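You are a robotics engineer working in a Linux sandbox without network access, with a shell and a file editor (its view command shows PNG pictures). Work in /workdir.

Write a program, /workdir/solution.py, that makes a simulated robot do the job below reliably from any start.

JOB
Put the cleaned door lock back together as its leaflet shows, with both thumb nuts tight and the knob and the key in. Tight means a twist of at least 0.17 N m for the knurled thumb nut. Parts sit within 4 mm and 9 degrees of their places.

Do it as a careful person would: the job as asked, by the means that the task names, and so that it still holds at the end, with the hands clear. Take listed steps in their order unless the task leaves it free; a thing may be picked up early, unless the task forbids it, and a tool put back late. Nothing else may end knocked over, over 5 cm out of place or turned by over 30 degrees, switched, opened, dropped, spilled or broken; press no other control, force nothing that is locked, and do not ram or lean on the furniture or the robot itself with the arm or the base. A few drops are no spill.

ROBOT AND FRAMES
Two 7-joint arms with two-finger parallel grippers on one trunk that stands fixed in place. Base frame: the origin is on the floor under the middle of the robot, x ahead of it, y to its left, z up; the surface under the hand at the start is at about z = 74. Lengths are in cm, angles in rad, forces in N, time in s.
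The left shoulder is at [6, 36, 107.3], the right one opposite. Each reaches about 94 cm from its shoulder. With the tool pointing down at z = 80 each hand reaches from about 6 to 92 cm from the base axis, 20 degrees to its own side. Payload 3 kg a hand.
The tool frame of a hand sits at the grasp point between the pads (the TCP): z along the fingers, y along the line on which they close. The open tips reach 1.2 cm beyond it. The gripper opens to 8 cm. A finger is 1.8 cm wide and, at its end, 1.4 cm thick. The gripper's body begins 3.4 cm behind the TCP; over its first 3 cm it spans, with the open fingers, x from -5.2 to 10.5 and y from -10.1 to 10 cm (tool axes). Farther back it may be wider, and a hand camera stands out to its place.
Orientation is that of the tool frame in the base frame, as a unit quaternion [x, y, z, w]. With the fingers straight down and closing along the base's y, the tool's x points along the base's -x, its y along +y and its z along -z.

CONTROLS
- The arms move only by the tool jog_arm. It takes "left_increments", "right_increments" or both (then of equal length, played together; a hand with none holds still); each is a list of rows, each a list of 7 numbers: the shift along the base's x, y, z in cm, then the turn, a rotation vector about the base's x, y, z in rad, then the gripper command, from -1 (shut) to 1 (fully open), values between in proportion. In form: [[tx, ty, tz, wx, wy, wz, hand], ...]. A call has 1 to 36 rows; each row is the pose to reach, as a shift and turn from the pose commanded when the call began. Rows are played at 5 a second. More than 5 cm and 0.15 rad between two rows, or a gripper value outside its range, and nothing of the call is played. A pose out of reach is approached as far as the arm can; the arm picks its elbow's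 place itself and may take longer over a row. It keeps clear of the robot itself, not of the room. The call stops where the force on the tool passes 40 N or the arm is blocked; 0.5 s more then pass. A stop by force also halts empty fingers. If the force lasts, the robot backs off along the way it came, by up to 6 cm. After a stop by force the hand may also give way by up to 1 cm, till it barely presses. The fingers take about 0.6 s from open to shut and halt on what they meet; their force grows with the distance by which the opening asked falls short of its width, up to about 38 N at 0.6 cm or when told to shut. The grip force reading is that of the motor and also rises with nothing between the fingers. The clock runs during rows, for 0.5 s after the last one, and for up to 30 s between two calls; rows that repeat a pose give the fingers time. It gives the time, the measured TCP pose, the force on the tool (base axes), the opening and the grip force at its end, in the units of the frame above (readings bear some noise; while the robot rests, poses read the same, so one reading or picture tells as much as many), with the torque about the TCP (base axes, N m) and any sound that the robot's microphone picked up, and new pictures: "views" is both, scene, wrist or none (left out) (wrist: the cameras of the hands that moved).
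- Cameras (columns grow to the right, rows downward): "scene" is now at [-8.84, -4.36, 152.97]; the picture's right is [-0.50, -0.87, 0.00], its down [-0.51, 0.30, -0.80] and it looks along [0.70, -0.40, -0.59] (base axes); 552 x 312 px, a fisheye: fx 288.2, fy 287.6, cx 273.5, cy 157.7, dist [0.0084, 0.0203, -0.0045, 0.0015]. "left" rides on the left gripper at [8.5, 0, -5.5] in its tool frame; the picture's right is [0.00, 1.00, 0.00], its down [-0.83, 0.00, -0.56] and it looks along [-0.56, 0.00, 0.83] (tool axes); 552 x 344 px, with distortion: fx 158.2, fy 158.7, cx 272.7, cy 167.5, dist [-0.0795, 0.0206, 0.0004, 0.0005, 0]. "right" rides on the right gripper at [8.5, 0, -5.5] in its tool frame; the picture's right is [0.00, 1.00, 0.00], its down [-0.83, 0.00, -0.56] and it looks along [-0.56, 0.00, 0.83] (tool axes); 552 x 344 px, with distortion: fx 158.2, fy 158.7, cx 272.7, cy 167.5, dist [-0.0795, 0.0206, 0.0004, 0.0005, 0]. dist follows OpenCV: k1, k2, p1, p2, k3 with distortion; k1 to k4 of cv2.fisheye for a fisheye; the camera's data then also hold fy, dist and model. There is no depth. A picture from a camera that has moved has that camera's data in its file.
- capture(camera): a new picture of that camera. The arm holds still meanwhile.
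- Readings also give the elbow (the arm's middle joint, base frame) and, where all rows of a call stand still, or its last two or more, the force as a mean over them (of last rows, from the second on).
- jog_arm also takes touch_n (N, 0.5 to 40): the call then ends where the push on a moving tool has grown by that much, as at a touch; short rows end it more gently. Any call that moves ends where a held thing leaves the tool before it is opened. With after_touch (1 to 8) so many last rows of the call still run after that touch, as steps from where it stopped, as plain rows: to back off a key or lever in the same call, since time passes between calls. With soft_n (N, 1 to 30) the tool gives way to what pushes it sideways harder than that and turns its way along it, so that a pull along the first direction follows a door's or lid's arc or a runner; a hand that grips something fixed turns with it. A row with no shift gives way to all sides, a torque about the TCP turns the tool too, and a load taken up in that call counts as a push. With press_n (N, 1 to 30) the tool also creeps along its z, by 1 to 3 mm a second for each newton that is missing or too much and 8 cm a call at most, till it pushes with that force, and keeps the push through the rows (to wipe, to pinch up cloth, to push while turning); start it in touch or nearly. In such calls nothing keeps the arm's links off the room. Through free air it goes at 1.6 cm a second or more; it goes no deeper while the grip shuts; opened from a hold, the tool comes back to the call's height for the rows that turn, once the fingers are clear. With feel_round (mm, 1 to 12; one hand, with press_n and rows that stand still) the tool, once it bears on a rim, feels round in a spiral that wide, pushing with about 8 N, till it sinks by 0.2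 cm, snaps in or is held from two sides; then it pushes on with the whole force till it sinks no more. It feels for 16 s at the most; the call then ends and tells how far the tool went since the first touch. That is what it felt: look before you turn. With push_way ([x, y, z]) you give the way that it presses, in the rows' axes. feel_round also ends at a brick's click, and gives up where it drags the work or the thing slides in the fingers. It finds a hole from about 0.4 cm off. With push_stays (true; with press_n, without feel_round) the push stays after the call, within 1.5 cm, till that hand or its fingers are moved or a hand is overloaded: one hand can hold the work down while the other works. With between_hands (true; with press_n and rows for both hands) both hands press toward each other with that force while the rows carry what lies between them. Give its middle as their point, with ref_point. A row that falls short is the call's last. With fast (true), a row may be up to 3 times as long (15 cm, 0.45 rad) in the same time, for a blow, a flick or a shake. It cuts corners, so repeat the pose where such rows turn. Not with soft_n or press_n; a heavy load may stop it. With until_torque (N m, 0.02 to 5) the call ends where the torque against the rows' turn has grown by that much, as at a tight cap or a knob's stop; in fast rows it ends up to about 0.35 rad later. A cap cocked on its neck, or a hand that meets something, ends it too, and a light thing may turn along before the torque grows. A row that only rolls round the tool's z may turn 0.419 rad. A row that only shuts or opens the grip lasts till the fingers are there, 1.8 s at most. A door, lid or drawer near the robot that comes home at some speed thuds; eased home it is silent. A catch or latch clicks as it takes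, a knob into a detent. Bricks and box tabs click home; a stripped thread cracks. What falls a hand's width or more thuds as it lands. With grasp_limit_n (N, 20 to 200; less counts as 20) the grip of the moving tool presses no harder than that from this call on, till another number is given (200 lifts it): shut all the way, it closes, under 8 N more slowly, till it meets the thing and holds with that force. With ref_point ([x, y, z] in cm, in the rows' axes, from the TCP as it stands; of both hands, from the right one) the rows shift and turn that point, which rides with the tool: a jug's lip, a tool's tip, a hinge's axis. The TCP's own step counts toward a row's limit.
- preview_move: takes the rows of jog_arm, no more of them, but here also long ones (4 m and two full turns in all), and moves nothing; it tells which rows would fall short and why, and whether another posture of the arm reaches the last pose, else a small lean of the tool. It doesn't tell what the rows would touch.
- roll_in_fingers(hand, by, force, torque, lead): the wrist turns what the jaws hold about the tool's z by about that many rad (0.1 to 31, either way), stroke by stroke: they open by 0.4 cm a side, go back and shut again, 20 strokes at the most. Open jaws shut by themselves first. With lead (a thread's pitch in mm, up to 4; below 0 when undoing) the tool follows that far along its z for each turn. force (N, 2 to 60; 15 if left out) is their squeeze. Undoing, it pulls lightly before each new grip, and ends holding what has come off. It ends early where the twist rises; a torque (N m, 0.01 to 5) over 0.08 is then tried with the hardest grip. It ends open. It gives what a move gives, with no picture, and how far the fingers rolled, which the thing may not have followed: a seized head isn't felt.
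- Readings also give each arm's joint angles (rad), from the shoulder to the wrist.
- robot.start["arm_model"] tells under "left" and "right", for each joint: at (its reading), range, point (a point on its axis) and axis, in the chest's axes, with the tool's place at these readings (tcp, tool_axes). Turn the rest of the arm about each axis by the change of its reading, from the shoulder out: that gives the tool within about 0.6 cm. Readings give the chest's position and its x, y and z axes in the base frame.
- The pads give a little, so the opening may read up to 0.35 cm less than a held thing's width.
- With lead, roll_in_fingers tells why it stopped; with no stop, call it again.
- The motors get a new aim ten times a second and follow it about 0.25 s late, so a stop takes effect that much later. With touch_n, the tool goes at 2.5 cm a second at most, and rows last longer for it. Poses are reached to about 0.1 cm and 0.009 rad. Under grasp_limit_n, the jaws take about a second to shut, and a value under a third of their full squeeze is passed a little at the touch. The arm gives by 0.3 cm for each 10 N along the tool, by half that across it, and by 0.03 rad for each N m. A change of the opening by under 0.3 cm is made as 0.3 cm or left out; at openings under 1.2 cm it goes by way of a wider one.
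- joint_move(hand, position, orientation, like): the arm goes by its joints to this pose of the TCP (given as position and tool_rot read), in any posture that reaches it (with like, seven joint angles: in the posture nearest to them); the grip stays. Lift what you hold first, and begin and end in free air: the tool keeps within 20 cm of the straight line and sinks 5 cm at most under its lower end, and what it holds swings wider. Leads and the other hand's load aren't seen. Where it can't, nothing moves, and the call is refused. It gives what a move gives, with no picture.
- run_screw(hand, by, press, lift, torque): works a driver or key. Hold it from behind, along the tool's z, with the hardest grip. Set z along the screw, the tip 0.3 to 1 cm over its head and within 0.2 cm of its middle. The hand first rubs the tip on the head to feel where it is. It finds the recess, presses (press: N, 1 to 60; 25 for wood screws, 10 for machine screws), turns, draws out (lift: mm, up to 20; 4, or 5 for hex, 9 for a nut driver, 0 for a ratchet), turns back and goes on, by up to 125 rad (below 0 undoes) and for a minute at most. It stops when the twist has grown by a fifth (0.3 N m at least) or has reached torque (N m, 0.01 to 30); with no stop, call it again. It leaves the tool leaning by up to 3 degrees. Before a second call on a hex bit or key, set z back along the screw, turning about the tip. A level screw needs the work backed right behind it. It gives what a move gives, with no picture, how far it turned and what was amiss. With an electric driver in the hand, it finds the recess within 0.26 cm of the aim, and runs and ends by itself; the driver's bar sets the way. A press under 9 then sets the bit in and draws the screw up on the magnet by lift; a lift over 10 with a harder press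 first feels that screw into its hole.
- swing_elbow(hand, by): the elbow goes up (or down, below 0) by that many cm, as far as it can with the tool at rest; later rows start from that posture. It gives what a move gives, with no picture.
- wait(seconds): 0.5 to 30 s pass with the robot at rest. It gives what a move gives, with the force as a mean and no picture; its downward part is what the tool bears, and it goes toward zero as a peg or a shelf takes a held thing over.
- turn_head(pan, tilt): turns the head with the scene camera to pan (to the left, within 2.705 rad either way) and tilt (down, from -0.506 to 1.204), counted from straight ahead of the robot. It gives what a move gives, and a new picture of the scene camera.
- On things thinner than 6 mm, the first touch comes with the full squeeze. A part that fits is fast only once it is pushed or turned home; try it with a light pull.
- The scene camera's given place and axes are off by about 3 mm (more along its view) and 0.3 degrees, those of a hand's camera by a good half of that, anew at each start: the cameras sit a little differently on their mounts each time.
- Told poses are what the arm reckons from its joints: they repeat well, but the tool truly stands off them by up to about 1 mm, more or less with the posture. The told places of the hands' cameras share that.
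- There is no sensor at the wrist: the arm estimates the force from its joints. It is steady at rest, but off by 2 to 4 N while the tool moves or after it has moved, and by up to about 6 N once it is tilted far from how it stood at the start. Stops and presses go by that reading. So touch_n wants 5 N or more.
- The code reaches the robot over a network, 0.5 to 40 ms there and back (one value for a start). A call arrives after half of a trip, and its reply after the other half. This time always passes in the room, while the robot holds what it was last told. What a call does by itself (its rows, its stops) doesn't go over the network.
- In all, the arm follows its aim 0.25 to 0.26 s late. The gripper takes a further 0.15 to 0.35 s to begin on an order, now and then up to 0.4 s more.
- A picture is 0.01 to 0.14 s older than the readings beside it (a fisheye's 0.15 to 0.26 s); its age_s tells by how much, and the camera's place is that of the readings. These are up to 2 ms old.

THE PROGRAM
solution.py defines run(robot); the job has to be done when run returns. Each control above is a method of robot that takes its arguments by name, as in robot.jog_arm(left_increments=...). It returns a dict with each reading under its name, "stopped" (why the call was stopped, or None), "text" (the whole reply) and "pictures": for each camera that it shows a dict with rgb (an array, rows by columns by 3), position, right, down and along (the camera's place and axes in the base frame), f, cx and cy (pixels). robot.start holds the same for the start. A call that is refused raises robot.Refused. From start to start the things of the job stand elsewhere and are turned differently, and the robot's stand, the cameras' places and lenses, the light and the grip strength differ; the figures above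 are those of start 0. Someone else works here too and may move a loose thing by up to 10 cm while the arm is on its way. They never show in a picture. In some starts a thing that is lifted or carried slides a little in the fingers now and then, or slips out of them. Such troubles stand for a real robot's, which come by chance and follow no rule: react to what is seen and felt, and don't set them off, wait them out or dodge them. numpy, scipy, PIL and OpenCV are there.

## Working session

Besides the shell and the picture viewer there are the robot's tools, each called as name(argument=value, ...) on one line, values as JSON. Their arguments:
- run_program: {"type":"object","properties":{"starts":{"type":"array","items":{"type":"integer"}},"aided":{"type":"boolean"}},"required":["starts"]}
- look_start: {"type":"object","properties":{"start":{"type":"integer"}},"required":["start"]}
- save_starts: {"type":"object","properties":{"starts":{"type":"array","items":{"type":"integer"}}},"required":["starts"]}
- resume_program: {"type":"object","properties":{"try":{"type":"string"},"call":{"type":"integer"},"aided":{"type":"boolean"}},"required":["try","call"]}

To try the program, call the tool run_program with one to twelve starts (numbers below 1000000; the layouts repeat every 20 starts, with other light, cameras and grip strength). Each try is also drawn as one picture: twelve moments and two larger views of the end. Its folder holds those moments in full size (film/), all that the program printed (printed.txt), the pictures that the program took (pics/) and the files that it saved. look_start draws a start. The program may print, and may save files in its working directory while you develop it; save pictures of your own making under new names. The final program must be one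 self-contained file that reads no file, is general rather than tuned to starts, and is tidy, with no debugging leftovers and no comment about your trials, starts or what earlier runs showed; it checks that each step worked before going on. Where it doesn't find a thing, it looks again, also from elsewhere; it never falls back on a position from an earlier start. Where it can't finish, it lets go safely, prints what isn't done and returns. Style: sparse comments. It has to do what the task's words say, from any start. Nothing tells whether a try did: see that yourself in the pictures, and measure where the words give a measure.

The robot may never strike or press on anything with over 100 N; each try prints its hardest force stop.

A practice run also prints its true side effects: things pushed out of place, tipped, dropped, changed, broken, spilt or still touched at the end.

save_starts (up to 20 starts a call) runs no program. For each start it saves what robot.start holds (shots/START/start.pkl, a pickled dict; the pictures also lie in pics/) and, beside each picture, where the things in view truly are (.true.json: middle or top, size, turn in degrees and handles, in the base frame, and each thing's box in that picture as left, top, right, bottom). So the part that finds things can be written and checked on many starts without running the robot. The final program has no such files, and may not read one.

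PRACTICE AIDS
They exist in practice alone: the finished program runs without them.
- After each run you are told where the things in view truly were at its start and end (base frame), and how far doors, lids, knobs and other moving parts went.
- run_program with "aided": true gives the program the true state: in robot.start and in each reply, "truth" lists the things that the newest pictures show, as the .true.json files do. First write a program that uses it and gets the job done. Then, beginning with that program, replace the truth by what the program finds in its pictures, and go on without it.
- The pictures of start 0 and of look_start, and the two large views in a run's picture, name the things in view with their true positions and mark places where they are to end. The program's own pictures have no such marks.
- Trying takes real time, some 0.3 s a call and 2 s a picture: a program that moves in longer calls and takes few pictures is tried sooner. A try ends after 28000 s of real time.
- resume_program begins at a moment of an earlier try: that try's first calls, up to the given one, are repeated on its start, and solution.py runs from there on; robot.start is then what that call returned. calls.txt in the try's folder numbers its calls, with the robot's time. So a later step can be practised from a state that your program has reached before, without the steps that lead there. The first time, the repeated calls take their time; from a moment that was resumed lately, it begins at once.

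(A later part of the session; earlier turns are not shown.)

```bash
cd /workdir && cat src/a_geometry.py src/b_shapes.py src/c_vision.py
```

```text
"""Reassemble the door lock in the order of its leaflet. Lengths are in cm, poses are 4x4 matrices."""
import itertools
from dataclasses import dataclass, replace
from functools import cache, cached_property
from operator import itemgetter

import cv2
import numpy as np
from scipy import ndimage
from scipy.spatial import cKDTree
from scipy.spatial.transform import Rotation

X, Y, Z = np.eye(3)
rad = np.radians
SCORE = itemgetter(1)


class Trouble(Exception):
    """A step can't be carried out as planned."""


def unit(v):
    return v / (np.linalg.norm(v, axis=-1, keepdims=True) + 1e-12)


def turn(vector):
    return cv2.Rodrigues(np.asarray(vector, float))[0]


def rotvec(matrix):
    return Rotation.from_matrix(matrix[:3, :3]).as_rotvec()


def frame(origin=(0, 0, 0), axes=np.eye(3)):
    pose = np.eye(4)
    pose[:3, :3], pose[:3, 3] = axes, origin
    return pose


def inv(pose):
    return frame(-pose[:3, 3] @ pose[:3, :3], pose[:3, :3].T)


def apply(pose, points):
    return np.asarray(points, float) @ pose[:3, :3].T + pose[:3, 3]


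def shifted(pose, by):
    return frame(pose[:3, 3] + by, pose[:3, :3])


def twisted(pose, twist, about):
    axes = turn(twist[3:])
    return frame(about + twist[:3] + axes @ (pose[:3, 3] - about), axes @ pose[:3, :3])


def twist_between(a, b):
    return np.r_[b[:3, 3] - a[:3, 3], rotvec(b @ inv(a))]


def angle(a, b):
    return np.arccos(np.clip(unit(a) @ unit(b), -1, 1))


def wrapped(turned):
    return np.abs((turned + np.pi) % (2 * np.pi) - np.pi)


def aligning(a, b):
    """The shortest turn that takes direction a to b."""
    axis = np.cross(a, b)
    if np.linalg.norm(axis) < 1e-9:
        axis = np.cross(a, [0.6, 0.8, 0.1])
    return turn(unit(axis) * angle(a, b))


def tool_axes(yaw, pitch=0.0):
    """Fingers down, the camera facing the way of yaw; pitch raises the camera's side."""
    return turn(Z * yaw) @ turn(Y * pitch) @ np.diag([-1.0, 1, -1])


def box(x0, x1, y0, y1):
    return np.array([[x0, y0], [x1, y0], [x1, y1], [x0, y1]], float)


def disc(x, y, radius):
    return np.array([x, y, radius], float)


def mirrored(*half):
    return np.array([*half, *[(x, -y) for x, y in half[::-1]]], float)


def within(ring, x, y):
    if ring.ndim == 1:
        return np.hypot(x - ring[0], y - ring[1]) < ring[2]
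    inside = False
    for (ax, ay), (bx, by) in zip(ring, np.roll(ring, -1, 0)):
        if ay != by:
            inside = inside ^ (((ay > y) != (by > y)) & (x < (bx - ax) * (y - ay) / (by - ay) + ax))
    return inside


def line(a, b, spacing):
    count = max(2, int(np.linalg.norm(b - a) / spacing))
    return a + (np.arange(count)[:, None] + 0.5) / count * (b - a), np.tile(unit(b - a), (count, 1))


def circle(centre, u, v, spacing):
    count = max(8, int(2 * np.pi * np.linalg.norm(u) / spacing))
    a = np.arange(count)[:, None] * 2 * np.pi / count
    return centre + np.cos(a) * u + np.sin(a) * v, unit(np.cos(a) * v - np.sin(a) * u)


class Prism:
    """An outline with holes, extruded along one of the axes."""

    def __init__(self, low, high, *rings, axis=2):
        self.low, self.high, self.rings = low, high, rings
        self.order = [i for i in range(3) if i != axis] + [axis]
        self.back = np.argsort(self.order)

    def bounds(self):
        ring = self.rings[0]
        flat = ring if ring.ndim == 2 else ring[:2] + [[-ring[2]], [ring[2]]]
        return np.array([[*flat.min(0), self.low], [*flat.max(0), self.high]])[:, self.back]

    def holds(self, *xyz):
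        x, y, z = (xyz[i] for i in self.order)
        inside = within(self.rings[0], x, y)
        for hole in self.rings[1:]:
            inside = inside & ~within(hole, x, y)
        return inside & (z > self.low) & (z < self.high)

    def upright(self, x, y, spacing):
        return line(np.array([x, y, self.low]), np.array([x, y, self.high]), spacing)

    def creases(self, spacing):
        found = []
        for ring, z in itertools.product(self.rings, (self.low, self.high)):
            if ring.ndim == 1:
                found.append(circle(np.array([*ring[:2], z]), X * ring[2], Y * ring[2], spacing))
                continue
            corners = np.c_[ring, np.full(len(ring), z)]
            for before, a, b in zip(np.roll(corners, 1, 0), corners, np.roll(corners, -1, 0)):
                found.append(line(a, b, spacing))
                if z == self.low and angle(a - before, b - a) > 0.6:
                    found.append(self.upright(*a[:2], spacing))
        return [(p[:, self.back], t[:, self.back]) for p, t in found]

    def contours(self, eye, spacing):
        ring = self.rings[0]
        if ring.ndim == 2:
            return []
        dx, dy = eye[self.order][:2] - ring[:2]
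        if np.hypot(dx, dy) <= ring[2]:
            return []
        sides = np.arctan2(dy, dx) + np.arccos(ring[2] / np.hypot(dx, dy)) * np.array([1, -1])
        found = [self.upright(ring[0] + ring[2] * np.cos(a), ring[1] + ring[2] * np.sin(a), spacing) for a in sides]
        return [(p[:, self.back], t[:, self.back]) for p, t in found]


class Ball:
    def __init__(self, centre, radii):
        self.centre, self.radii = np.array(centre, float), np.array(radii, float)

    def bounds(self):
        return np.array([self.centre - self.radii, self.centre + self.radii])

    def holds(self, *xyz):
        return sum(((v - c) / r) ** 2 for v, c, r in zip(xyz, self.centre, self.radii)) < 1

    def creases(self, spacing):
        return []

    def contours(self, eye, spacing):
        eye = (eye - self.centre) / self.radii
        u = unit(np.cross(eye, [0.6, 0.8, 0.1])) * np.sqrt(1 - 1 / (eye @ eye))
        points, tangents = circle(eye / (eye @ eye), u, np.cross(unit(eye), u), spacing / self.radii.max())
        return [(self.centre + points * self.radii, unit(tangents * self.radii))]


class Shape:
    """A union of solids, which tells its visible edges and what it hides. It has its colour between the heights painted."""

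    def __init__(self, *solids, spacing=0.08, cell=0.04, painted=(-np.inf, np.inf)):
        self.solids, self.spacing, self.cell, self.painted = solids, spacing, cell, painted
        bounds = np.vstack([solid.bounds() for solid in solids])
        self.low, self.high = bounds.min(0), bounds.max(0)
        self.corners = np.array(list(itertools.product(*zip(self.low, self.high))))
        self.centre, self.radius = (self.low + self.high) / 2, np.linalg.norm(self.high - self.low) / 2
        self.origin = self.low - 2.5 * cell

    def holds(self, x, y, z):
        return np.any(np.broadcast_arrays(*[solid.holds(x, y, z) for solid in self.solids]), axis=0)

    def paints(self, points):
        return np.digitize(points[:, 2], self.painted) == 1

    @cached_property
    def filled(self):
        return self.holds(*np.ix_(*[np.arange(a, b + 3 * self.cell, self.cell) for a, b in zip(self.origin, self.high)]))

    @cached_property
    def core(self):
        return ndimage.binary_erosion(self.filled)

    @cached_property
    def shell(self):
        return self.origin + self.cell * np.argwhere(self.filled & ~self.core)

    @cached_property
    def skin(self):
        points = np.random.default_rng(0).permutation(self.shell)
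        return points[np.sort(np.unique(np.floor(points / (2.5 * self.spacing)), axis=0, return_index=True)[1])]

    @cached_property
    def probes(self):
        """A few points of the skin, from the centre; their normals; and whether there is room in front of them."""
        points, around = self.skin[:160], np.array(list(itertools.product((-2, 0, 2), repeat=3)))
        cells = np.rint((points - self.origin) / self.cell).astype(int)
        normals = unit(-1.0 * self.filled[tuple((cells[:, None] + around).transpose(2, 0, 1))] @ around)
        return points - self.centre, normals, self.tree.query(points + 0.55 * normals)[0] > 0.45

    @cached_property
    def tree(self):
        return cKDTree(self.skin)

    @cached_property
    def creases(self):
        found = [piece for solid in self.solids for piece in solid.creases(self.spacing)]
        points, tangents = (np.vstack(column) for column in zip(*found))
        u = unit(np.cross(tangents, np.where(np.abs(tangents[:, 2:]) > 0.9, X, Z)))
        around = [self.holds(*(points + 0.02 * (np.cos(a) * u + np.sin(a) * np.cross(tangents, u))).T)
                  for a in (np.arange(12) + 0.5) * np.pi / 6]
        keep = ~np.isin(np.sum(around, 0), (0, 6, 12))
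        return points[keep], tangents[keep]

    def hides(self, points, eye):
        rays = unit(eye - points) + 1e-9
        a, b = (self.low - points) / rays, (self.high - points) / rays
        enter, leave = np.maximum(np.minimum(a, b).max(1), self.cell), np.maximum(a, b).min(1)
        leave = np.minimum(leave, np.linalg.norm(eye - points, axis=1))
        hidden, met = np.zeros(len(points), bool), np.flatnonzero(leave > enter)
        if len(met):
            count = int(np.clip((leave - enter)[met].max() / (2 * self.cell), 8, 70))
            along = enter[met, None] + (leave - enter)[met, None] * (np.arange(count) + 0.5) / count
            cells = np.rint((points[met, None] + along[..., None] * rays[met, None] - self.origin) / self.cell)
            hidden[met] = self.core[tuple(cells.astype(int).transpose(2, 0, 1))].any(1)
        return hidden

    def edges(self, eye):
        found = [self.creases] + [piece for solid in self.solids for piece in solid.contours(eye, self.spacing)]
        points, tangents = (np.vstack(column) for column in zip(*found))
        seen = ~self.hides(points, eye)
        return points[seen], tangents[seen]


def hand_boxes(opening):
    """The hand as boxes (low corner, high corner) in the tool frame; the first six are the fingers."""
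    half = opening / 2
    finger = [((-0.9, half, -0.6), (0.9, half + 1.4, 1.2)), ((-1.0, half, -1.3), (1.0, half + 1.9, -0.6)),
              ((-1.05, half, -3.4), (1.05, half + 2.65, -1.3))]
    other = [((a[0], -b[1], a[2]), (b[0], -a[1], b[2])) for a, b in finger]
    return np.array(finger + other + [
        ((-2.2, -10.2, -4.5), (2.2, 10.2, -3.4)), ((-3.0, -10.4, -10.0), (3.0, 10.4, -4.5)),
        ((-5.3, -1.9, -8.5), (-2.7, 1.9, -4.4)), ((2.7, -1.0, -10.0), (7.5, 1.0, -6.5)),
        ((-5.5, -5.5, -28.0), (5.5, 5.5, -10.0)), ((7.4, -1.9, -9.0), (11.0, 1.9, -4.6))])


@cache
def hand_points():
    """Points over the shut hand, piece by piece."""
    def faces(low, high, spacing):
        lines = [np.linspace(a, b, int(np.ceil((b - a) / spacing)) + 1) for a, b in zip(low, high)]
        points = np.stack(np.meshgrid(*lines), -1).reshape(-1, 3)
        return points[np.any(points == high, 1) | np.any(points[:, :2] == low[:2], 1)]

    boxes = hand_boxes(1e-6)
    return dict(corners=np.array([(x, y, 1.2) for x in (-0.9, 0.9) for y in (-1.4, -1e-6, 1e-6, 1.4)]),
                tips=np.vstack([faces(*b, 0.36) for b in boxes[[0, 3]]]),
                body=np.vstack([faces(*b, max(1, 0.2 * (b[1, 2] - b[0, 2]))) for b in boxes[6:]]),
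                fingers=np.vstack([faces(*b, 0.55) for b in boxes[[1, 2, 4, 5]]]))


def lowest_of_hand(tools, openings):
    """The height of the hand's lowest point, for many poses."""
    up, boxes = tools[..., 2, :3], hand_boxes(0)
    lowest = up @ boxes.mean(1).T - np.abs(up) @ (boxes[:, 1] - boxes[:, 0]).T / 2
    lowest[..., :6] -= np.abs(up[..., 1:2]) * openings[:, None] / 2
    return tools[..., 2, 3] + lowest.min(-1)


# The lock's frame lies under the middle of the case, with the bolts' heads toward -x and the latch at +y.
# The board's frame is the same while the case stands where it was found.
FLOOR, SEAT, LEDGE, RIM, STUD_TOP = 0.3, 0.4, 2.0, 2.3, 3.0
STUDS = ((-5.0, 0.7), (5.4, -2.4))
PIN, HUB, KEYHOLE = (0.7, -1.6), (2.2, 2.4), (-1.4, -3.8)
TABLE, HOME = -0.9, np.eye(4)
KNOB_HOLDER, KEY_HOLDER = (14.8, 3.2), (22.6, 3.2)
BRASS_REST, COPPER_REST, COVER_REST = (15, -6), (15, -12), (-18, 6.5)

CASE = Shape(
    Prism(0, FLOOR, box(-7.5, 7.5, -5, 5)),
    Prism(FLOOR, RIM, np.array([(-7.5, -3.0), (-7.5, -5), (7.5, -5), (7.5, 5), (-7.5, 5), (-7.5, 3.4), (-7.15, 3.4),
                                (-7.15, 4.65), (7.15, 4.65), (7.15, -4.65), (-7.15, -4.65), (-7.15, -3.0)])),
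    Prism(FLOOR, RIM, box(-7.5, -7.15, -0.2, 1.4)),
    *[Prism(FLOOR, LEDGE, box(6.58, 7.15, 4.05, 4.65) * signs) for signs in itertools.product((1, -1), (1, -1))],
    *[Prism(FLOOR, LEDGE, disc(*stud, 0.47)) for stud in STUDS],
    *[Prism(LEDGE, STUD_TOP - 0.1, disc(*stud, 0.29)) for stud in STUDS],
    Prism(FLOOR, 1.75, disc(*PIN, 0.27)),
    Prism(FLOOR, 0.43, disc(*HUB, 1.1), disc(*HUB, 0.9)),
    Prism(FLOOR, 0.4, disc(*KEYHOLE, 0.6), disc(*KEYHOLE, 0.42)),
    *[Prism(FLOOR, 0.7, box(-4.6, -4.1, 2.4 + 0.48 * s, 2.4 + 0.82 * s)) for s in (1, -1)],
    *[Prism(FLOOR, 0.55, box(4.9, 6.6, 2.4 + 0.63 * s, 2.4 + 0.92 * s)) for s in (1, -1)],
    spacing=0.12, cell=0.05)
DEAD_BOLT = Shape(
    Prism(0, 1.55, box(-5.5, -2.2, -1.28, 1.28)),
    Prism(0, 0.3, box(-2.2, 5.47, -1.1, 1.1), box(2.88, 4.72, -0.36, 0.36)),
    Prism(0.3, 1.23, disc(0.67, 0, 0.25)), spacing=0.1)
LEVER = Shape(Prism(
    0, 0.35, mirrored((-2.9, 1.0), (-2.82, 1.19), (-2.62, 1.28), (0.45, 1.28), (2.28, 0.83), (2.62, 0.62), (2.86, 0.2)),
    disc(1.98, 0, 0.33), mirrored((-2.1, 0.57), (-1.32, 0.57), (-1.32, 0.28), (-0.82, 0.28), (-0.82, 0.57), (-0.05, 0.57))))
LATCH = Shape(
    Prism(0, 1.55, np.array([(-6.4, -0.88), (-6.4, -0.35), (-5.33, 0.88), (-3.67, 0.88), (-3.67, -0.88)])),
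    Prism(0, 1.07, box(-3.67, 1.77, -0.4, 0.4)),
    Prism(0, 0.82, box(1.77, 6.38, -2.02, 2.02), box(2.2, 5.83, -1.59, 1.59)), spacing=0.1)
FOLLOWER = Shape(
    Prism(0, 1.58, disc(0, 0, 0.82), box(-0.4, 0.4, -0.4, 0.4)),
    *[Prism(0.38, 0.92, box(-0.25, 0.25, 0.7 * s, 1.35 * s)) for s in (1, -1)], spacing=0.06)
SPRING = Shape(Prism(-1.5, 1.5, disc(0, 0.6, 0.58), axis=0), spacing=0.06)
COVER = Shape(
    Prism(0, 0.28, box(-7.04, 7.04, -4.53, 4.53), *[disc(*stud, 0.33) for stud in STUDS], disc(*HUB, 0.57),
          disc(*KEYHOLE, 0.38), box(-2.68, -1.7, KEYHOLE[1] - 0.22, KEYHOLE[1] + 0.22)),
    Prism(0.28, 1.4, disc(*HUB, 1.39), disc(*HUB, 0.57)), spacing=0.12, cell=0.05)
NUT = Shape(Prism(0, 0.43, disc(0, 0, 0.72), disc(0, 0, 0.28)), Prism(0.43, 1.3, disc(0, 0, 1.19), disc(0, 0, 0.28)),
            spacing=0.06)
KEY = Shape(
    Prism(0, 4.6, disc(0, 0, 0.28)),
    Prism(-0.22, 0.22, disc(0, 5.6, 1.2), disc(0, 5.6, 0.72), axis=1),
    Prism(-0.12, 0.12, box(-1.2, -0.2, 0.3, 1.2), axis=1), spacing=0.06)
KNOB = Shape(
    Prism(0, 2.55, box(-0.35, 0.35, -0.35, 0.35)), Prism(2.55, 2.95, disc(0, 0, 1.03)),
    Prism(2.95, 3.8, disc(0, 0, 0.8)), Ball((0, 0, 5.0), (2.17, 2.17, 1.47)), spacing=0.06, painted=(2.5, np.inf))
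KNOB_STEM = Shape(*KNOB.solids[:2], spacing=0.05)
HOLDERS = Shape(
    Prism(0, 3.0, box(-2.2, 2.2, -2.2, 2.2) + KNOB_HOLDER, disc(*KNOB_HOLDER, 0.6)),
    Prism(0, 2.0, box(-2.35, 2.35, -1.6, 1.6) + KEY_HOLDER),
    *[Prism(0, 0.95, box(x - 0.4, x + 0.4, -3.5, 3.5) + COVER_REST) for x in (-4, 4)],
    *[Prism(0, 0.95, box(x - 0.38, x + 0.38, -0.9, 0.9) + rest) for x in (-1.35, 1.3) for rest in (BRASS_REST, COPPER_REST)],
    spacing=0.12, cell=0.08)
BOARD = Shape(Prism(TABLE, 0, box(-26.5, 26.5, -19.5, 13.5)), spacing=0.16, cell=0.15)


def ramp(value, low, high):
    return np.clip((value - low) / (high - low), 0, 1)


class View:
    """A picture from a hand's camera, with the state of that hand."""

    def __init__(self, picture, arm):
        self.arm, self.told_tool, self.hand = arm, arm.told, hand_boxes(arm.width)
        self.rgb, self.lens = picture["rgb"], picture["dist"]
        self.focal, self.middle = np.array([picture["f"], picture["fy"]]), np.array([picture["cx"], picture["cy"]])
        axes = Rotation.from_matrix(np.c_[picture["right"], picture["down"], picture["along"]]).as_matrix()
        self.told = frame(picture["position"], axes)

    @property
    def pose(self):
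        return inv(self.arm.origin) @ self.told @ self.arm.mount

    @property
    def tool(self):
        return inv(self.arm.origin) @ self.told_tool @ self.arm.offset

    @property
    def eye(self):
        return self.pose[:3, 3]

    def project(self, points):
        local = apply(inv(self.pose), points)
        x, y = (np.clip(local[..., i] / np.maximum(local[..., 2], 1e-3), -3, 3) for i in (0, 1))
        k1, k2, p1, p2, k3 = self.lens
        square = x * x + y * y
        scale = 1 + square * (k1 + square * (k2 + square * k3))
        return self.middle + self.focal * np.stack([x * scale + 2 * p1 * x * y + p2 * (square + 2 * x * x),
                                                    y * scale + 2 * p2 * x * y + p1 * (square + 2 * y * y)], -1)

    def frames(self, pixels):
        return np.all((pixels > 3) & (pixels < [self.rgb.shape[1] - 4, 0.8 * self.rgb.shape[0]]), -1)

    def behind_fingers(self, points):
        start = apply(inv(self.tool), points)[:, None]
        rays = apply(inv(self.tool), self.eye) - start + 1e-9
        a, b = (self.hand[:6, 0] - 0.05 - start) / rays, (self.hand[:6, 1] + 0.05 - start) / rays
        return np.any(np.maximum(np.minimum(a, b).max(2), 0) < np.maximum(a, b).min(2), 1)

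    def sees(self, points, things):
        seen = self.frames(self.project(points)) & ~self.behind_fingers(points)
        for shape, pose in things:
            seen[seen] = ~shape.hides(apply(inv(pose), points[seen]), apply(inv(pose), self.eye))
        return seen

    @cached_property
    def features(self):
        image = np.sqrt(cv2.GaussianBlur(self.rgb.astype(np.float32), (0, 0), 0.5) / 255 + 0.02)
        red, green, blue = (image + self.arm.sharpening * (image - cv2.GaussianBlur(image, (0, 0), 1))).T
        return np.ascontiguousarray(np.array([(red + green + blue) / 3, 1.5 * (red - green), 1.5 * (green - blue)]).T)

    @cached_property
    def unblocked(self):
        mask = np.ones(self.rgb.shape[:2], np.float32)
        for low, high in self.hand[:6]:
            corners = self.project(apply(self.tool, list(itertools.product(*zip(low - 0.15, high + 0.15)))))
            cv2.fillConvexPoly(mask, cv2.convexHull(np.int32(corners)), 0)
        mask[int(0.8 * len(mask)):] = mask[:2] = mask[:, :2] = mask[:, -2:] = 0
        return mask

    @cached_property
    def colours(self):
        """How much each pixel looks like each material, judged against the wood."""
        red, green, blue = np.log(cv2.GaussianBlur(self.rgb.astype(np.float32), (0, 0), 0.7) + 8).transpose(2, 0, 1)
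        tones, wood = np.dstack([red - green, green - blue, green]), np.array([0.15, 0.3, 4.9])
        for width in (0.14, 0.08):
            alike = np.all(np.abs(tones - wood) < [0.7 * width, width, 1.2], 2) & (self.unblocked > 0)
            wood = np.median(tones[alike], 0) if alike.sum() > 500 else wood
        warm, yellow, light = (tones - np.float32(wood)).transpose(2, 0, 1)
        grey, blued = ramp(0.54 * warm - 0.84 * yellow, 0.05, 0.12), ramp(-yellow, 0.36, 0.46)
        brass = np.minimum(ramp(yellow, 0.12, 0.28), ramp(yellow - 2 * warm, -0.05, 0.15))
        copper, grey = ramp(warm - 0.4 * yellow, 0.14, 0.24), grey * (1 - blued)
        return dict(brass=brass, copper=copper, blue=blued,
                    steel=grey * ramp(light, -1.0, -0.6), black=grey * ramp(-light, 0.2, 0.6),
                    table=ramp(yellow / 3 - warm, 0.09, 0.13) * ramp(warm, -0.38, -0.32) * ramp(-yellow, 0, 0.05),
                    wood=ramp(yellow, -0.13, -0.08) * ramp(warm, -0.1, -0.06) * (1 - brass) * (1 - copper))

    def showing(self, material, shape=None):
        """For each pixel, the material it shows and how much it counts. Things far wider than a given shape hardly do."""
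        shown, counted = self.colours[material] * self.unblocked, self.unblocked
        if shape is not None:
            reach = (np.median(shape.high - shape.low) / 2 + 0.7) * self.focal[0] / max(self.eye[2] - shape.high[2], 5)
            covered = (self.colours["wood"] + self.colours["table"]) * self.unblocked < 0.5
            inner = cv2.distanceTransform(np.uint8(covered), cv2.DIST_L2, 3) > reach
            small = cv2.distanceTransform(np.uint8(~inner), cv2.DIST_L2, 3) > 1.25 * reach + 2
            shown, counted = shown * small, counted * np.float32(np.where(small | ~covered, 1, 0.3))
        return np.dstack([shown, counted])

    def outline(self, shape, pose, others):
        """The points of a shape's edges that this view should show, and the normals to them in the picture."""
        points, tangents = shape.edges(apply(inv(pose), self.eye))
        placed = apply(pose, points)
        along = self.project(apply(pose, points + 0.01 * tangents)) - self.project(placed)
        seen = self.sees(placed, others) & (np.linalg.norm(along, axis=1) > 0.02)
        return points[seen], unit(along[seen])[:, ::-1] * [-1, 1]

    def nearest_edges(self, pixels, normals, reach):
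        """How far along each normal the picture has an edge, and how strong it is, from 0 to 1."""
        steps = np.arange(-reach - 1, reach + 1.01, 0.5)
        spots = pixels[:, None] + steps[:, None] * normals[:, None]
        profile = sum(sample(self.features, spots + side * normals[:, None, ::-1] * [-1, 1], cv2.INTER_CUBIC)
                      for side in (-1, 0, 1)) / 3
        slope = np.linalg.norm(profile[:, 2:] - profile[:, :-2], axis=2)
        before, at, after, steps = slope[:, :-2], slope[:, 1:-1], slope[:, 2:], steps[2:-2]
        merit = ((at >= before) & (at >= after)) * np.minimum(at, 0.08) ** 0.7 * np.exp(-1.4 * (steps / reach) ** 2)
        best = np.arange(len(pixels)), merit.argmax(1)
        offset = steps[best[1]] + 0.25 * (before - after)[best] / np.minimum((before - 2 * at + after)[best], -1e-6)
        found = merit[best] > 0
        return offset * found, np.clip((at[best] - 0.008) / 0.04, 0, 1) * found


def sample(image, pixels, interpolation=cv2.INTER_LINEAR):
    flat = pixels.reshape(-1, 2).astype(np.float32)
    rows = np.resize(flat, (len(flat) // 1000 + 1, 1000, 2))
    values = cv2.remap(image, rows, None, interpolation, borderMode=cv2.BORDER_REPLICATE)
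    return values.reshape(-1, *image.shape[2:])[:len(flat)].reshape(pixels.shape[:-1] + image.shape[2:])


FREE = np.array([3, 3, 3, 1, 1, 1.0])
UPRIGHT = np.array([3, 3, 3, 1e-5, 1e-5, 1])
LEVEL = np.array([3, 3, 1e-5, 1e-5, 1e-5, 1])
MOUNT_PLAY = np.array([0.2, 0.2, 0.2, 0.004, 0.004, 0.004])


def fit(shape, pose, views, play=FREE, axes=np.eye(3), others=(), reaches=(4, 3, 2, 1.5, 1.5), about=None, calibrate=None):
    """Moves a shape till its edges lie on those in the views; returns its pose and the share of edges that do.

    play is the doubt in the pose, as shifts along and turns about axes through the shape's point about.
    calibrate is an arm whose camera is fitted too.
    """
    basis = np.kron(np.eye(2), axes)
    doubt = np.r_[play, MOUNT_PLAY] if calibrate else play
    gone, support = np.zeros(len(doubt)), 0.0
    for reach in reaches:
        matches = []
        for view in views:
            points, normals = view.outline(shape, pose, others)
            if len(points):
                pixels = view.project(apply(pose, points))
                offsets, strength = view.nearest_edges(pixels, normals, reach)
                matches.append((view, points, normals, pixels + offsets[:, None] * normals, strength))
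        if not matches:
            return pose, 0.0
        for _ in range(3):
            centre, rows, errors = apply(pose, shape.centre if about is None else about), [], []
            for view, points, normals, targets, _ in matches:
                placed = apply(pose, points)
                pixels = view.project(placed)
                slope = np.sum((view.project(placed + 0.01 * np.eye(3)[:, None]) - pixels) * normals, 2).T / 0.01
                row = np.c_[slope, np.cross(placed - centre, slope)] @ basis
                if calibrate:
                    own = np.c_[slope, np.cross(placed - view.eye, slope)] @ np.kron(np.eye(2), view.pose[:3, :3])
                    row = np.c_[row, -own]
                rows.append(row * doubt)
                errors.append(np.sum((targets - pixels) * normals, 1))
            rows, errors = np.vstack(rows), np.concatenate(errors)
            strength = np.concatenate([match[4] for match in matches])
            weighted = rows.T * strength ** 2 / (1 + (4 * errors / reach) ** 2)
            step = np.linalg.solve(weighted @ rows + np.eye(len(doubt)), weighted @ errors - gone)
            gone += step
            pose = twisted(pose, basis @ (step * doubt)[:6], centre)
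            if calibrate:
                calibrate.mount = calibrate.mount @ twisted(np.eye(4), (step * doubt)[6:], np.zeros(3))
        support = float(np.mean(strength * np.exp(-(errors / 0.7) ** 2)))
    return pose, support


def calibrate(arm, views, lock, others):
    """From views of the case: how a hand's camera sits, how soft its pictures are, and where the arm takes the lock to be."""
    results = []
    for shift in np.vstack([np.zeros(3), 0.35 * np.eye(3), -0.35 * np.eye(3)]):
        arm.mount = frame(shift)
        results.append((*fit(CASE, lock, views, LEVEL, others=others, reaches=(6, 4, 3, 2), calibrate=arm), arm.mount))
    seen, _, arm.mount = max(results, key=SCORE)
    seen, support = fit(CASE, seen, views, LEVEL, others=others, reaches=(2, 1.5, 1.5), calibrate=arm)
    stripes = np.array([(0.88, y, z) for y in (-5.47, -4.97, 4.97, 5.47) for z in np.linspace(-0.4, 0.8, 8)])
    for _ in range(3):
        errors = []
        for view in views:
            offsets, strength = view.nearest_edges(view.project(apply(view.tool, stripes)), np.tile(X[:2], (32, 1)), 2.5)
            errors.append(np.where(strength > 0.3, offsets, np.nan).reshape(4, -1))
        aside = np.nanmean(np.nanmedian(np.hstack(errors), 1)) * np.linalg.norm(CAMERA) / views[0].focal[0]
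        arm.offset = arm.offset @ frame(Y * aside)
    arm.origin, arm.sharpening = arm.origin @ seen @ inv(lock), float(2 * ramp(-support, -0.6, -0.45))
    return support


def case_guesses(view, span, count, cell=0.25):
    """Poses at which a view from above shows something like the case: a dark rim with light around it."""
    line = np.arange(-span, span, cell)
    grid = np.stack(np.meshgrid(line, line, [RIM / 2], indexing="ij"), -1)[:, :, 0]
    dark = sample(view.showing("black")[..., 0], view.project(grid))
    near = np.stack(np.meshgrid(*[np.arange(-11, 11.1, cell)] * 2, indexing="ij"), -1)
    guesses = []
    for yaw in np.arange(0, np.pi, rad(6)):
        out = (np.abs(near @ turn(Z * yaw)[:2, :2]) - CASE.high[:2]).max(2)
        rim, around = (out < 0) & (out > -0.8), (out > 0.8) & (out < 2)
        response = cv2.filter2D(dark, -1, rim / rim.sum() - around / around.sum())
        for at in np.argwhere((response > 0.3) & (response == ndimage.maximum_filter(response, 25))):
            guesses.append((response[tuple(at)], grid[tuple(at)] * [1, 1, 0], yaw))
    guesses = sorted(guesses, key=lambda guess: -guess[0])[:count]
    return [frame(spot, turn(Z * (yaw + flip))) for _, spot, yaw in guesses for flip in (0, np.pi)]
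```

```bash
cd /workdir && cat src/c_w_search.py src/d_arm.py src/e_parts.py
```

```text
class Hull:
    """How much each cell of a block of space shows one material in all the views."""

    def __init__(self, views, material, low, high, cell, shape=None):
        self.low, self.cell = low, cell
        self.grid = np.stack(np.meshgrid(*[np.arange(a, b, cell) for a, b in zip(low, high)], indexing="ij"), -1)
        steepness = np.array([unit(view.eye - self.grid[:, :, :1] * [1, 1, 0])[..., 2:] ** 3 for view in views])
        shown, counted = sum(weight * sample(view.showing(material, shape), view.project(self.grid))
                             for view, weight in zip(views, steepness / steepness.max(0))).transpose(3, 0, 1, 2)
        self.values = (shown / np.maximum(counted, min(len(views), 1.5))) ** 2

    def at(self, points):
        return ndimage.map_coordinates(self.values, np.moveaxis((points - self.low) / self.cell, -1, 0), order=1)

    def match(self, shape, axes, centres):
        """For many poses at once: the material on the shape's upper side, less that just beside it."""
        points, normals, beside = shape.probes
        up = axes[:, 2] @ normals.T
        inside, outside = (self.at(centres[:, None] + (points + gap * normals) @ axes.transpose(0, 2, 1))
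                           for gap in (-0.1, 0.55))
        return (np.average(inside, 1, shape.paints(points + shape.centre) * (np.maximum(up, 0) + 0.1))
                - 0.8 * np.average(outside, 1, beside * (1 - up ** 2) + 1e-6))

    def search(self, shape, ground, allowed, count, lifts, toppled):
        """Likely poses of the shape, the best first.

        ground gives the height under points, and the shape may lie lifts over it; toppled is the chance that it isn't upright.
        """
        rng = np.random.default_rng(0)
        top = self.values.max(2)
        odds = (top * (1.05 - ndimage.uniform_filter(top, round(7 / self.cell))) ** 2 * allowed(self.grid[:, :, 0])).ravel()
        spots = self.grid[:, :, 0].reshape(-1, 3)[rng.choice(len(odds), count, p=(odds + 1e-9) / (odds + 1e-9).sum())]
        spots[:, 2] = rng.choice(lifts, count)
        odd = rng.random(count) < 0.5
        turns = Rotation.from_rotvec(Z * rng.uniform(0, 2 * np.pi, (count, 1)))
        sides = np.pi / 2 * rng.choice([X, -X, Y, -Y, 2 * X], count) * (rng.random((count, 1)) < toppled)
        turns = turns * Rotation.from_rotvec(0.4 * odd[:, None] * rng.normal(size=(count, 3))) * Rotation.from_rotvec(sides)

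        def rate(turns, spots):
            axes, centres = turns.as_matrix(), spots * [1, 1, 0]
            placed = centres[:, None] + shape.probes[0] @ axes.transpose(0, 2, 1)
            centres[:, 2] = (ground(placed) - placed[..., 2]).max(1) + spots[:, 2]
            return self.match(shape, axes, centres) - 0.06 * (spots[:, 2] + (odd | sides.any(1))) - ~allowed(centres), centres

        merit, centres = rate(turns, spots)
        for size in np.geomspace(1, 0.12, 30):
            spin = size * rng.normal(size=(count, 3)) * np.where(odd[:, None], 1, Z) * min(0.6, 1.6 / shape.radius)
            new_turns, pivots = Rotation.from_rotvec(spin) * turns, rng.choice(shape.probes[0], count)
            new_spots = spots + size * rng.normal(size=(count, 3)) * (0.4 + 0.15 * shape.radius) * [1, 1, 0.4]
            new_spots += (turns.apply(pivots) - new_turns.apply(pivots)) * [1, 1, 0]
            new_spots[:, 2] = np.clip(new_spots[:, 2], 0, max(lifts) + 1)
            new_merit, new_centres = rate(new_turns, new_spots)
            better = new_merit > merit
            turns[better], spots[better] = new_turns[better], new_spots[better]
            merit[better], centres[better] = new_merit[better], new_centres[better]
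        order = np.argsort(-merit)
        return [frame(centre - axes @ shape.centre, axes) for centre, axes in zip(centres[order], turns.as_matrix()[order])]

    def swivel(self, shape, pose, head, count=20000):
        """The likeliest poses that leave the shape's head about where it is, some of them upside down."""
        axes = Rotation.random(count, 0).as_matrix()
        origins = apply(pose, head) - axes @ head
        inverted = axes[:, 2, 2] < -0.97
        origins[inverted] += np.random.default_rng(0).normal(0, 0.5, (inverted.sum(), 3))
        order = np.argsort(-self.match(shape, axes, origins + axes @ shape.centre))
        return [frame(origins[i], axes[i]) for i in (*order[:8], *order[inverted[order]][:4])]


WORK_SPOT = (45, -5, 74.9)
CAMERA, TIPS = np.array([8.5, 0, -5.5]), 1.3


def camera_at(point, yaw, pitch=0.0):
    """The tool pose that puts the hand's camera at a point."""
    axes = tool_axes(yaw, pitch)
    return frame(point - axes @ CAMERA, axes)


class Arm:
    """One arm with its hand camera. Its poses are in the board's frame, which it takes to lie at origin.

    mount and offset are how the camera and the fingers stand off their told places.
    """

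    def __init__(self, robot, side):
        self.robot, self.side = robot, side
        self.outward = 1 if side == "left" else -1
        model = robot.start["arm_model"][side]
        chest = frame(robot.start["chest position"], np.array(robot.start["chest axes"]).T)
        self.zero, self.limits = np.array(model["at"]), np.array(model["range"])
        self.pivots, self.axes = apply(chest, model["point"]), unit(np.array(model["axis"]) @ chest[:3, :3].T)
        self.zero_pose = chest @ frame(model["tcp"], Rotation.from_matrix(np.array(model["tool_axes"]).T).as_matrix())
        self.mount, self.offset, self.origin = np.eye(4), np.eye(4), frame(WORK_SPOT)
        self.sharpening, self.calibrated = 0.0, False
        self.read(robot.start)
        self.commanded, self.opening = self.told, 8.0

    @property
    def pose(self):
        return inv(self.origin) @ self.told @ self.offset

    @property
    def aim(self):
        return inv(self.origin) @ self.commanded @ self.offset

    def in_base(self, pose):
        return self.origin @ pose @ inv(self.offset)

    def read(self, reply):
        def own(name):
            return np.array(reply[f"{self.side}_{name}"])

        self.told = frame(own("position"), Rotation.from_quat(own("tool_rot")).as_matrix())
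        self.joints, self.width = own("joint angles"), float(own("width"))
        self.force, self.torque = own("contact_force"), own("ft_torque")
        return reply

    def chain(self, joints):
        """The tool's pose, and each joint's pivot and axis."""
        moved, pivots, axes = np.eye(4), [], []
        for pivot, axis, by in zip(self.pivots, self.axes, joints - self.zero):
            pivots.append(apply(moved, pivot))
            axes.append(moved[:3, :3] @ axis)
            spin = turn(axis * by)
            moved = moved @ frame(pivot - spin @ pivot, spin)
        return moved @ self.zero_pose, np.array(pivots), np.array(axes)

    def solve(self, pose, joints):
        """Joint angles for a pose, with the third joint left as it is."""
        joints, free = np.array(joints, float), [0, 1, 3, 4, 5, 6]
        for _ in range(25):
            at, pivots, axes = self.chain(joints)
            error = np.r_[(pose[:3, 3] - at[:3, 3]) / 30, cv2.Rodrigues(pose[:3, :3] @ at[:3, :3].T)[0].ravel()]
            if np.abs(error).max() < 1e-3:
                joints[6] = (joints[6] - self.limits[6].mean() + np.pi) % (2 * np.pi) - np.pi + self.limits[6].mean()
                return joints
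            jacobian = np.c_[np.cross(axes, at[:3, 3] - pivots) / 30, axes][free]
            step = np.linalg.solve(jacobian @ jacobian.T + 1e-4 * np.eye(6), jacobian @ error)
            joints[free] += step * min(1, 0.6 / np.abs(step).max())
        return None

    def posture(self, pose, caution=1.0):
        """A posture clear of the joints' ends, with the elbow up and not out toward the room."""
        pose = self.in_base(pose)
        to = pose[:3, 3] - self.pivots[0]
        heading = np.arctan2(to[1], to[0]) * self.axes[0, 2]
        guess = np.array([heading, 0.4, 0, 2.2, 0, 0.6, 0])
        guess[6] = rotvec(inv(self.chain(guess)[0]) @ pose)[2]
        for swing in (0, 0.3, -0.3, 0.6, -0.6, 0.9, -0.9):
            guess[2] = swing
            joints = self.solve(pose, guess)
            if joints is None:
                if swing == 0:
                    return None
                continue
            margin = np.minimum(joints - self.limits[:, 0], self.limits[:, 1] - joints)
            elbow_out = (self.chain(joints)[1][3, 1] - self.pivots[0, 1]) * self.outward
            if np.all(margin + 0.1 * (1 - caution) > [0.1, 0.1, 0.1, 0.015, 0.1, 0.1, 0.25]) and elbow_out < 3.5:
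                return joints
        return None

    def strain(self, tools):
        """How near the wrist would come to the ends of its turn, from 0 to 1, for many poses."""
        tools = self.in_base(tools)
        to = tools[..., :3, 3] - self.pivots[0]
        wrist = (np.arctan2(to[..., 1], to[..., 0]) + np.arctan2(tools[..., 0, 1], tools[..., 1, 1])) * self.axes[0, 2]
        return ramp(wrapped(wrist - self.limits[6].mean()), np.pi - 1.3, np.pi)

    def sweep(self, joints, count):
        """The tool's poses while each joint turns evenly to a new posture."""
        return np.array([inv(self.origin) @ self.chain(between)[0] for between in np.linspace(self.joints, joints, count)])

    def order(self, control, **arguments):
        try:
            return getattr(self.robot, control)(**arguments)
        except self.robot.Refused as refusal:
            raise Trouble(f"the {self.side} arm refuses: {refusal}") from None

    def swing_to(self, pose):
        joints, pose = self.posture(pose, 0), self.in_base(pose)
        if joints is None:
            raise Trouble(f"the {self.side} arm can't reach that far")
        reply = self.read(self.order("joint_move", hand=self.side, position=pose[:3, 3].tolist(), like=joints.tolist(),
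                                     orientation=Rotation.from_matrix(pose[:3, :3]).as_quat().tolist()))
        self.commanded = self.told if reply["stopped"] else pose
        if reply["stopped"]:
            raise Trouble(f"the {self.side} arm was stopped: {reply['stopped']}")

    def straighten(self, clear):
        """Takes out, above a height, the twist that the upper arm has gathered. A folded arm bears less of it."""
        for height in (clear + 6, clear + 3, clear + 1.3):
            raised = shifted(self.aim, Z * max(0, height - self.aim[2, 3]))
            joints = self.posture(raised, 0)
            if joints is not None:
                twisted_too_far = abs(joints[2] - self.joints[2]) > (0.3 if joints[3] > 2.8 else 0.8)
                if twisted_too_far and not self.move(raised, 4.5, rest=0):
                    if lowest_of_hand(self.sweep(joints, 20), np.full(20, self.width)).min() > clear - 1.2:
                        self.swing_to(raised)
                return

    def off(self, pose):
        """How far the tool is from a pose, a tenth of a radian counting as a centimetre."""
        return np.linalg.norm(twist_between(self.pose, pose) * np.repeat([1, 10], 3))

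    def follow(self, poses, **options):
        """Goes through the poses, a fifth of a second each; tells why it stopped on the way, if it did."""
        while poses:
            bridge = self.line_to(poses[0], 4.6)[:-1]
            way = (bridge + poses)[:24]
            rows = [[*twist_between(self.commanded, self.in_base(pose)).tolist(), self.opening / 4 - 1] for pose in way]
            reply = self.read(self.order("jog_arm", **{f"{self.side}_increments": rows}, **options))
            short, done = "out of reach" in reply["text"], len(way)
            self.commanded = self.told if reply["stopped"] or short else self.in_base(way[-1])
            if short:
                done -= np.argmin([self.off(pose) for pose in way[::-1]])
            if reply["stopped"] or self.off(way[done - 1]) > 2.8:
                return (reply["stopped"] or "out of reach").split(";")[0]
            poses = poses[max(1, done - len(bridge)):]
        return None

    def line_to(self, pose, step=3.0, start=None):
        start = self.aim if start is None else start
        twist = twist_between(start, pose)
        count = int(np.ceil(max(np.linalg.norm(twist[:3]) / step, np.linalg.norm(twist[3:]) / 0.14, 0.5)))
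        return [twisted(start, twist * (i + 1) / count, start[:3, 3]) for i in range(count)]

    def way_to(self, goal, step):
        """Poses from here to the goal, much as turning each joint evenly would give them."""
        joints = next((found for found in (self.posture(goal, caution) for caution in (1, 0)) if found is not None), None)
        if joints is None:
            raise Trouble(f"the {self.side} arm can't reach that far")
        count = max(np.linalg.norm((goal - self.aim)[:3, 3]) / step, np.abs(joints - self.joints).max() / 0.1)
        way = self.sweep(joints, int(count) + 2)
        errors = np.linspace(twist_between(way[0], self.aim), twist_between(way[-1], goal), len(way))
        return [twisted(pose, error, pose[:3, 3]) for error, pose in zip(errors, way)]

    def move(self, pose, step=3.0, rest=1, **options):
        return self.follow(self.line_to(pose, step) + [pose] * rest, **options)

    def settle(self, pose, within=0.035):
        """Goes to the pose and takes out what friction leaves of the way."""
        self.move(pose, step=1.5)
        for _ in range(3):
            if self.off(pose) > 0.8:
                raise Trouble(f"the {self.side} hand doesn't get to its place")
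            error = twist_between(self.pose, pose)
            if np.linalg.norm(error[:2]) < within and abs(error[2]) < 0.1 and np.linalg.norm(error[3:]) < within / 7:
                break
            self.move(twisted(self.aim, 0.8 * np.clip(error, -0.15, 0.15), self.aim[:3, 3]))

    def set_opening(self, opening):
        self.opening = float(np.clip(opening, 0, 8))
        return self.follow([self.aim] * 3)

    def roll(self, **options):
        reply = self.read(self.order("roll_in_fingers", hand=self.side, **options))
        self.commanded, self.opening = self.told, self.width
        return reply["stopped"], reply["fingers rolled"]

    def look(self):
        return View(self.order("capture", camera=self.side)["pictures"][self.side], self)


def spins(axis, count, about=(0, 0, 0)):
    return [twisted(HOME, np.r_[0, 0, 0, axis * 2 * np.pi * i / count], np.array(about)) for i in range(count)]


def grips_at(points, closings, approaches, widths, depths, costs, aside=0.0, askew=np.eye(3)):
    """Ways to hold a part: the tool's pose in the part's frame as it comes and as it holds, the width and a cost.

    depths tell how far the points lie beyond the TCP; askew is a turn of the tool that shutting the jaws takes out.
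    """
    grips = np.recarray(len(closings), [("tool", float, (4, 4)), ("holding", float, (4, 4)), ("width", float), ("cost", float)])
    axes = np.stack([np.cross(closings, approaches), closings, approaches], -1)
    offsets = np.outer(aside, X) - np.outer(depths, Z)
    for poses, turned in ((grips.holding, axes), (grips.tool, axes @ askew)):
        poses[:] = HOME
        poses[:, :3, :3], poses[:, :3, 3] = turned, points + (turned @ offsets[..., None])[..., 0]
    grips.width, grips.cost = widths, costs
    return grips


def from_above(point, closing, width, depth, pitches=(0,), turns=2, cost=0.0):
    closings = np.repeat([spin[:3, :3] @ closing for spin in spins(Z, turns)], len(pitches), 0)
    pitches = np.tile(rad(pitches), turns)
    approaches = Rotation.from_rotvec(closings * pitches[:, None]).apply(-Z)
    return grips_at(point, closings, approaches, width, depth, cost + 4 * np.abs(pitches))


def pinches(points, closings, width, cost=0.0):
    return [(np.array(point, float), closing, width, cost) for point in points for closing in closings]


def around(axis, start):
    return [turn(axis * rad(by)) @ start for by in range(0, 180, 10)]


class Part:
    """A loose part. place is where it belongs and entry the height of its underside when it starts to go in.

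    grips are fit for putting it in, and holds are lines through it at whose ends it may be pinched to move it about.
    alike are the turns that leave it the same, stand is a pose that the board offers it, and least is the merit
    that a sighting of it must have.
    """

    def __init__(self, name, shape, material, place, entry, grips, holds=(), alike=(HOME,), stand=None, least=0.68):
        self.name, self.shape, self.material, self.place, self.entry = name, shape, material, frame(place), entry
        self.grips, self.holds, self.alike = np.hstack(grips).view(np.recarray), holds, alike
        self.stand = None if stand is None else frame(stand)
        self.tall, self.least = bool(shape.high[2] > 3), least
        self.pose, self.merit, self.not_at, self.rolled = None, 0.0, [], 0.0
        self.sure = self.astray = self.fitted = False

    def carrying(self, rng, count=40000):
        """Many grips from above on the part as it lies, some shallow, off the middle or askew."""
        points, closings, widths, costs = (np.array(column) for column in zip(*self.holds))
        up = self.pose[2, :3]
        odds = np.maximum(0.8 - np.abs(closings @ up), 1e-6) ** 2
        chosen = rng.choice(len(odds), count, p=odds / odds.sum())
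        closings = closings[chosen] * rng.choice([-1, 1], (count, 1))
        pitches = rng.uniform(-1, 1, (count, 1)) * rng.choice([0.2, 0.95], (count, 1))
        approaches = Rotation.from_rotvec(closings * pitches).apply(unit(closings * (closings @ up)[:, None] - up + 1e-9))
        depths = rng.uniform(0.3, 1.05, count)
        aside, roll, yaw = (rng.uniform(-1, 1, (count, 3)) * (rng.random((count, 3)) < 0.5) * [0.6, 0.4, 0.25]).T
        costs = (costs[chosen] + 2 * np.maximum(0, depths - 0.6) + 6 * np.maximum(0, depths - 0.9)
                 + 2 * np.abs(aside) + 4 * np.abs(roll) + 5 * np.abs(yaw))
        askew = Rotation.from_rotvec(np.outer(roll, X) + np.outer(yaw, Z)).as_matrix()
        return grips_at(points[chosen], closings, approaches, widths[chosen], depths, costs, aside, askew)

    def allows(self, grip, opening):
        """Whether the hand keeps clear of the part, both open and, but for the pads, shut."""
        for tool, width in ((grip.tool, opening - 0.25), (grip.holding, grip.width + 0.24)):
            points, boxes = apply(inv(tool), self.shape.skin)[:, None], hand_boxes(width)
            if np.any(np.all((points > boxes[:, 0]) & (points < boxes[:, 1]), 2)):
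                return False
        return True

    @property
    def centre(self):
        return apply(self.pose, self.shape.centre)

    def on_stand(self, pose):
        return (self.stand is not None and np.linalg.norm((pose - self.stand)[:3, 3]) < 0.6
                and self.nearest(pose, self.stand)[:3, :3].trace() > 2.9)

    def righted(self, pose):
        return max((pose @ turned for turned in self.alike), key=lambda other: round(other[2, 2], 3))

    def nearest(self, pose, to):
        """Of the poses that look like this one, that which is least turned from another."""
        return max((pose @ turned for turned in self.alike), key=lambda other: np.sum(other[:3, :3] * to[:3, :3]))

    def apart(self, a, b):
        probes = self.shape.probes[0][:16] + self.shape.centre
        return np.linalg.norm(apply(self.nearest(a, b), probes) - apply(b, probes), axis=1).max()


def lock_parts():
    """The parts, in the leaflet's order."""
    # At the higher slants the knob's ball hides its spindle from the hand's camera.
    slants = (0, 12, -12, 24, -24, 36, -36, 48, -48, 60, -60)
    lever = dict(grips=[from_above(point, closing, width, depth, cost=cost + extra)
                        for point, closing, width, cost in (((-1.2, 0, 0.17), Y, 2.56, 0), ((0, 0, 0.17), X, 5.76, 1))
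                        for depth, extra in ((0.95, 0), (1.1, 0.7))],
                 holds=pinches([(-2, 0, 0.22), (-1.2, 0, 0.22), (-0.2, 0, 0.22), (-1.2, 0, 0.13)], [Y], 2.56)
                 + pinches([(0, 0, 0.22), (0, 0, 0.13)], [X], 5.76, 0.5),
                 alike=spins(X, 2, LEVER.centre))
    # The cover hangs level only if the jaws shut about along the line from its boss to its middle.
    balanced = [(np.array([*HUB, 0.9]), turn(Z * rad(45 + by)) @ X, 2.78, abs(by) / 10)
                for by in (0, 10, -10, 20, -20)]
    nut = dict(grips=[from_above((0, 0, 0.87), Y, 2.38, 0.6, turns=24)], alike=spins(Z, 24),
               holds=pinches([(0, 0, 0.75), (0, 0, 1.0)], around(Z, X), 2.38)
               + pinches([(0, 0, 0.65), *[(*(0.5 * way[:2] * s), 0.65) for way in (X, Y) for s in (1, -1)]], [Z], 1.3, 1))
    return [
        # The dead bolt's head is aimed best into its notch with the camera outside the case.
        Part("dead bolt", DEAD_BOLT, "blue", (-3.67, -1.6, SEAT), RIM,
             [from_above((-4.95, 0, 0.85), closing, 2.56, 0.6, turns=1, cost=cost) for closing, cost in ((Y, 0), (-Y, 2))],
             pinches([(x, 0, z) for x in (-4.8, -3.8, -2.8) for z in (0.5, 1.1)], [Y], 2.56)
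             + pinches([(-1, 0, 0.2), (0.3, 0, 0.2)], [Y], 2.2, 1)
             + pinches([(-3.85, y, 1.15) for y in (-0.7, 0, 0.7)], [X], 3.3, 1)
             + pinches([(-3.4, y, 0.77) for y in (-0.7, 0, 0.7)], [Z], 1.55, 1)),
        Part("brass lever", LEVER, "brass", (-1.28, -1.6, 0.8), 1.75, stand=(*BRASS_REST, 1), **lever),
        Part("copper lever", LEVER, "copper", (-1.28, -1.6, 1.17), 1.75, stand=(*COPPER_REST, 1), **lever),
        Part("latch", LATCH, "brass", (-2.54, 2.4, SEAT), RIM, [from_above((0.1, 0, 0.7), Y, 0.8, 0.85)],
             pinches([(x, 0, z) for x in (-2, -0.7, 0.5) for z in (0.35, 0.7)], [Y], 0.8)
             + pinches([(-4.2, 0, 0.5), (-4.2, 0, 1.1)], [Y], 1.76, 1.5) + pinches([(2.3, 0, 0.45)], [Y], 4.04, 1)
             + pinches([(4.07, y, z) for y in (-1.6, 1.6) for z in (0.3, 0.55)], [X], 4.61, 1)
             + pinches([(-0.8, 0, 0.53)], [Z], 1.07, 1)),
        Part("follower", FOLLOWER, "brass", (*HUB, SEAT), 1.25, [from_above((0, 0, 1.32), Y, 1.64, 0.93, turns=24)],
             pinches([(0, 0, 0.25), (0, 0, 0.8), (0, 0, 1.32)], around(Z, X), 1.64)
             + 4 * pinches([(0, 0, 0.7)], [Y], 2.7, 0.5)
             + 2 * pinches([(x, y, 0.79) for x in (-0.35, 0.35) for y in (-0.35, 0.35)], [Z], 1.58, 0.5), spins(Z, 2)),
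        Part("spring", SPRING, "steel", (5.5, 2.4, SEAT), 1.25, [from_above((-0.3, 0, 0.6), Y, 1.16, 0.9)],
             pinches([(x, 0, 0.6) for x in (-0.8, 0, 0.8)], around(X, Y), 1.16) + 5 * pinches([(0, 0, 0.6)], [X], 3.0, 1.5),
             [a @ b for a in spins(X, 72, SPRING.centre) for b in spins(Z, 2)], least=0.5),
        Part("cover", COVER, "black", (0, 0, 2.08), STUD_TOP,
             [from_above(point, closing, width, 0.66, cost=cost) for point, closing, width, cost in balanced], balanced, stand=(*COVER_REST, 1)),
        Part("first nut", NUT, "steel", (*STUDS[0], 2.36), STUD_TOP, **nut),
        Part("second nut", NUT, "steel", (*STUDS[1], 2.36), STUD_TOP, **nut),
        Part("key", KEY, "steel", (*KEYHOLE, SEAT), 2.35,
             [from_above((0, 0, 5.6), Y, 0.44, 0.35, slants), from_above((0, 0, 5.6), X, 2.4, 0.7, slants, cost=2)],
             3 * pinches([(0, 0, 5.6)], [X], 2.4) + 3 * pinches([(0, 0, 5.6)], [Y], 0.44)
             + pinches([(0, 0, 3.4), (0, 0, 2.3)], around(Z, X)[::3], 0.56, 1),
             stand=(*KEY_HOLDER, 0), least=0.68),
        Part("knob", KNOB, "brass", (*HUB, 0.85), 3.4, [from_above((0, 0, 4.95), Y, 4.4, 0.34, [slant], 24, cost=2.5 * (slant > 12)) for slant in slants],
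             pinches([(0, 0, 4.95)], around(Z, X), 4.4), spins(Z, 4), (*KNOB_HOLDER, 0.3), least=0.6)]
```

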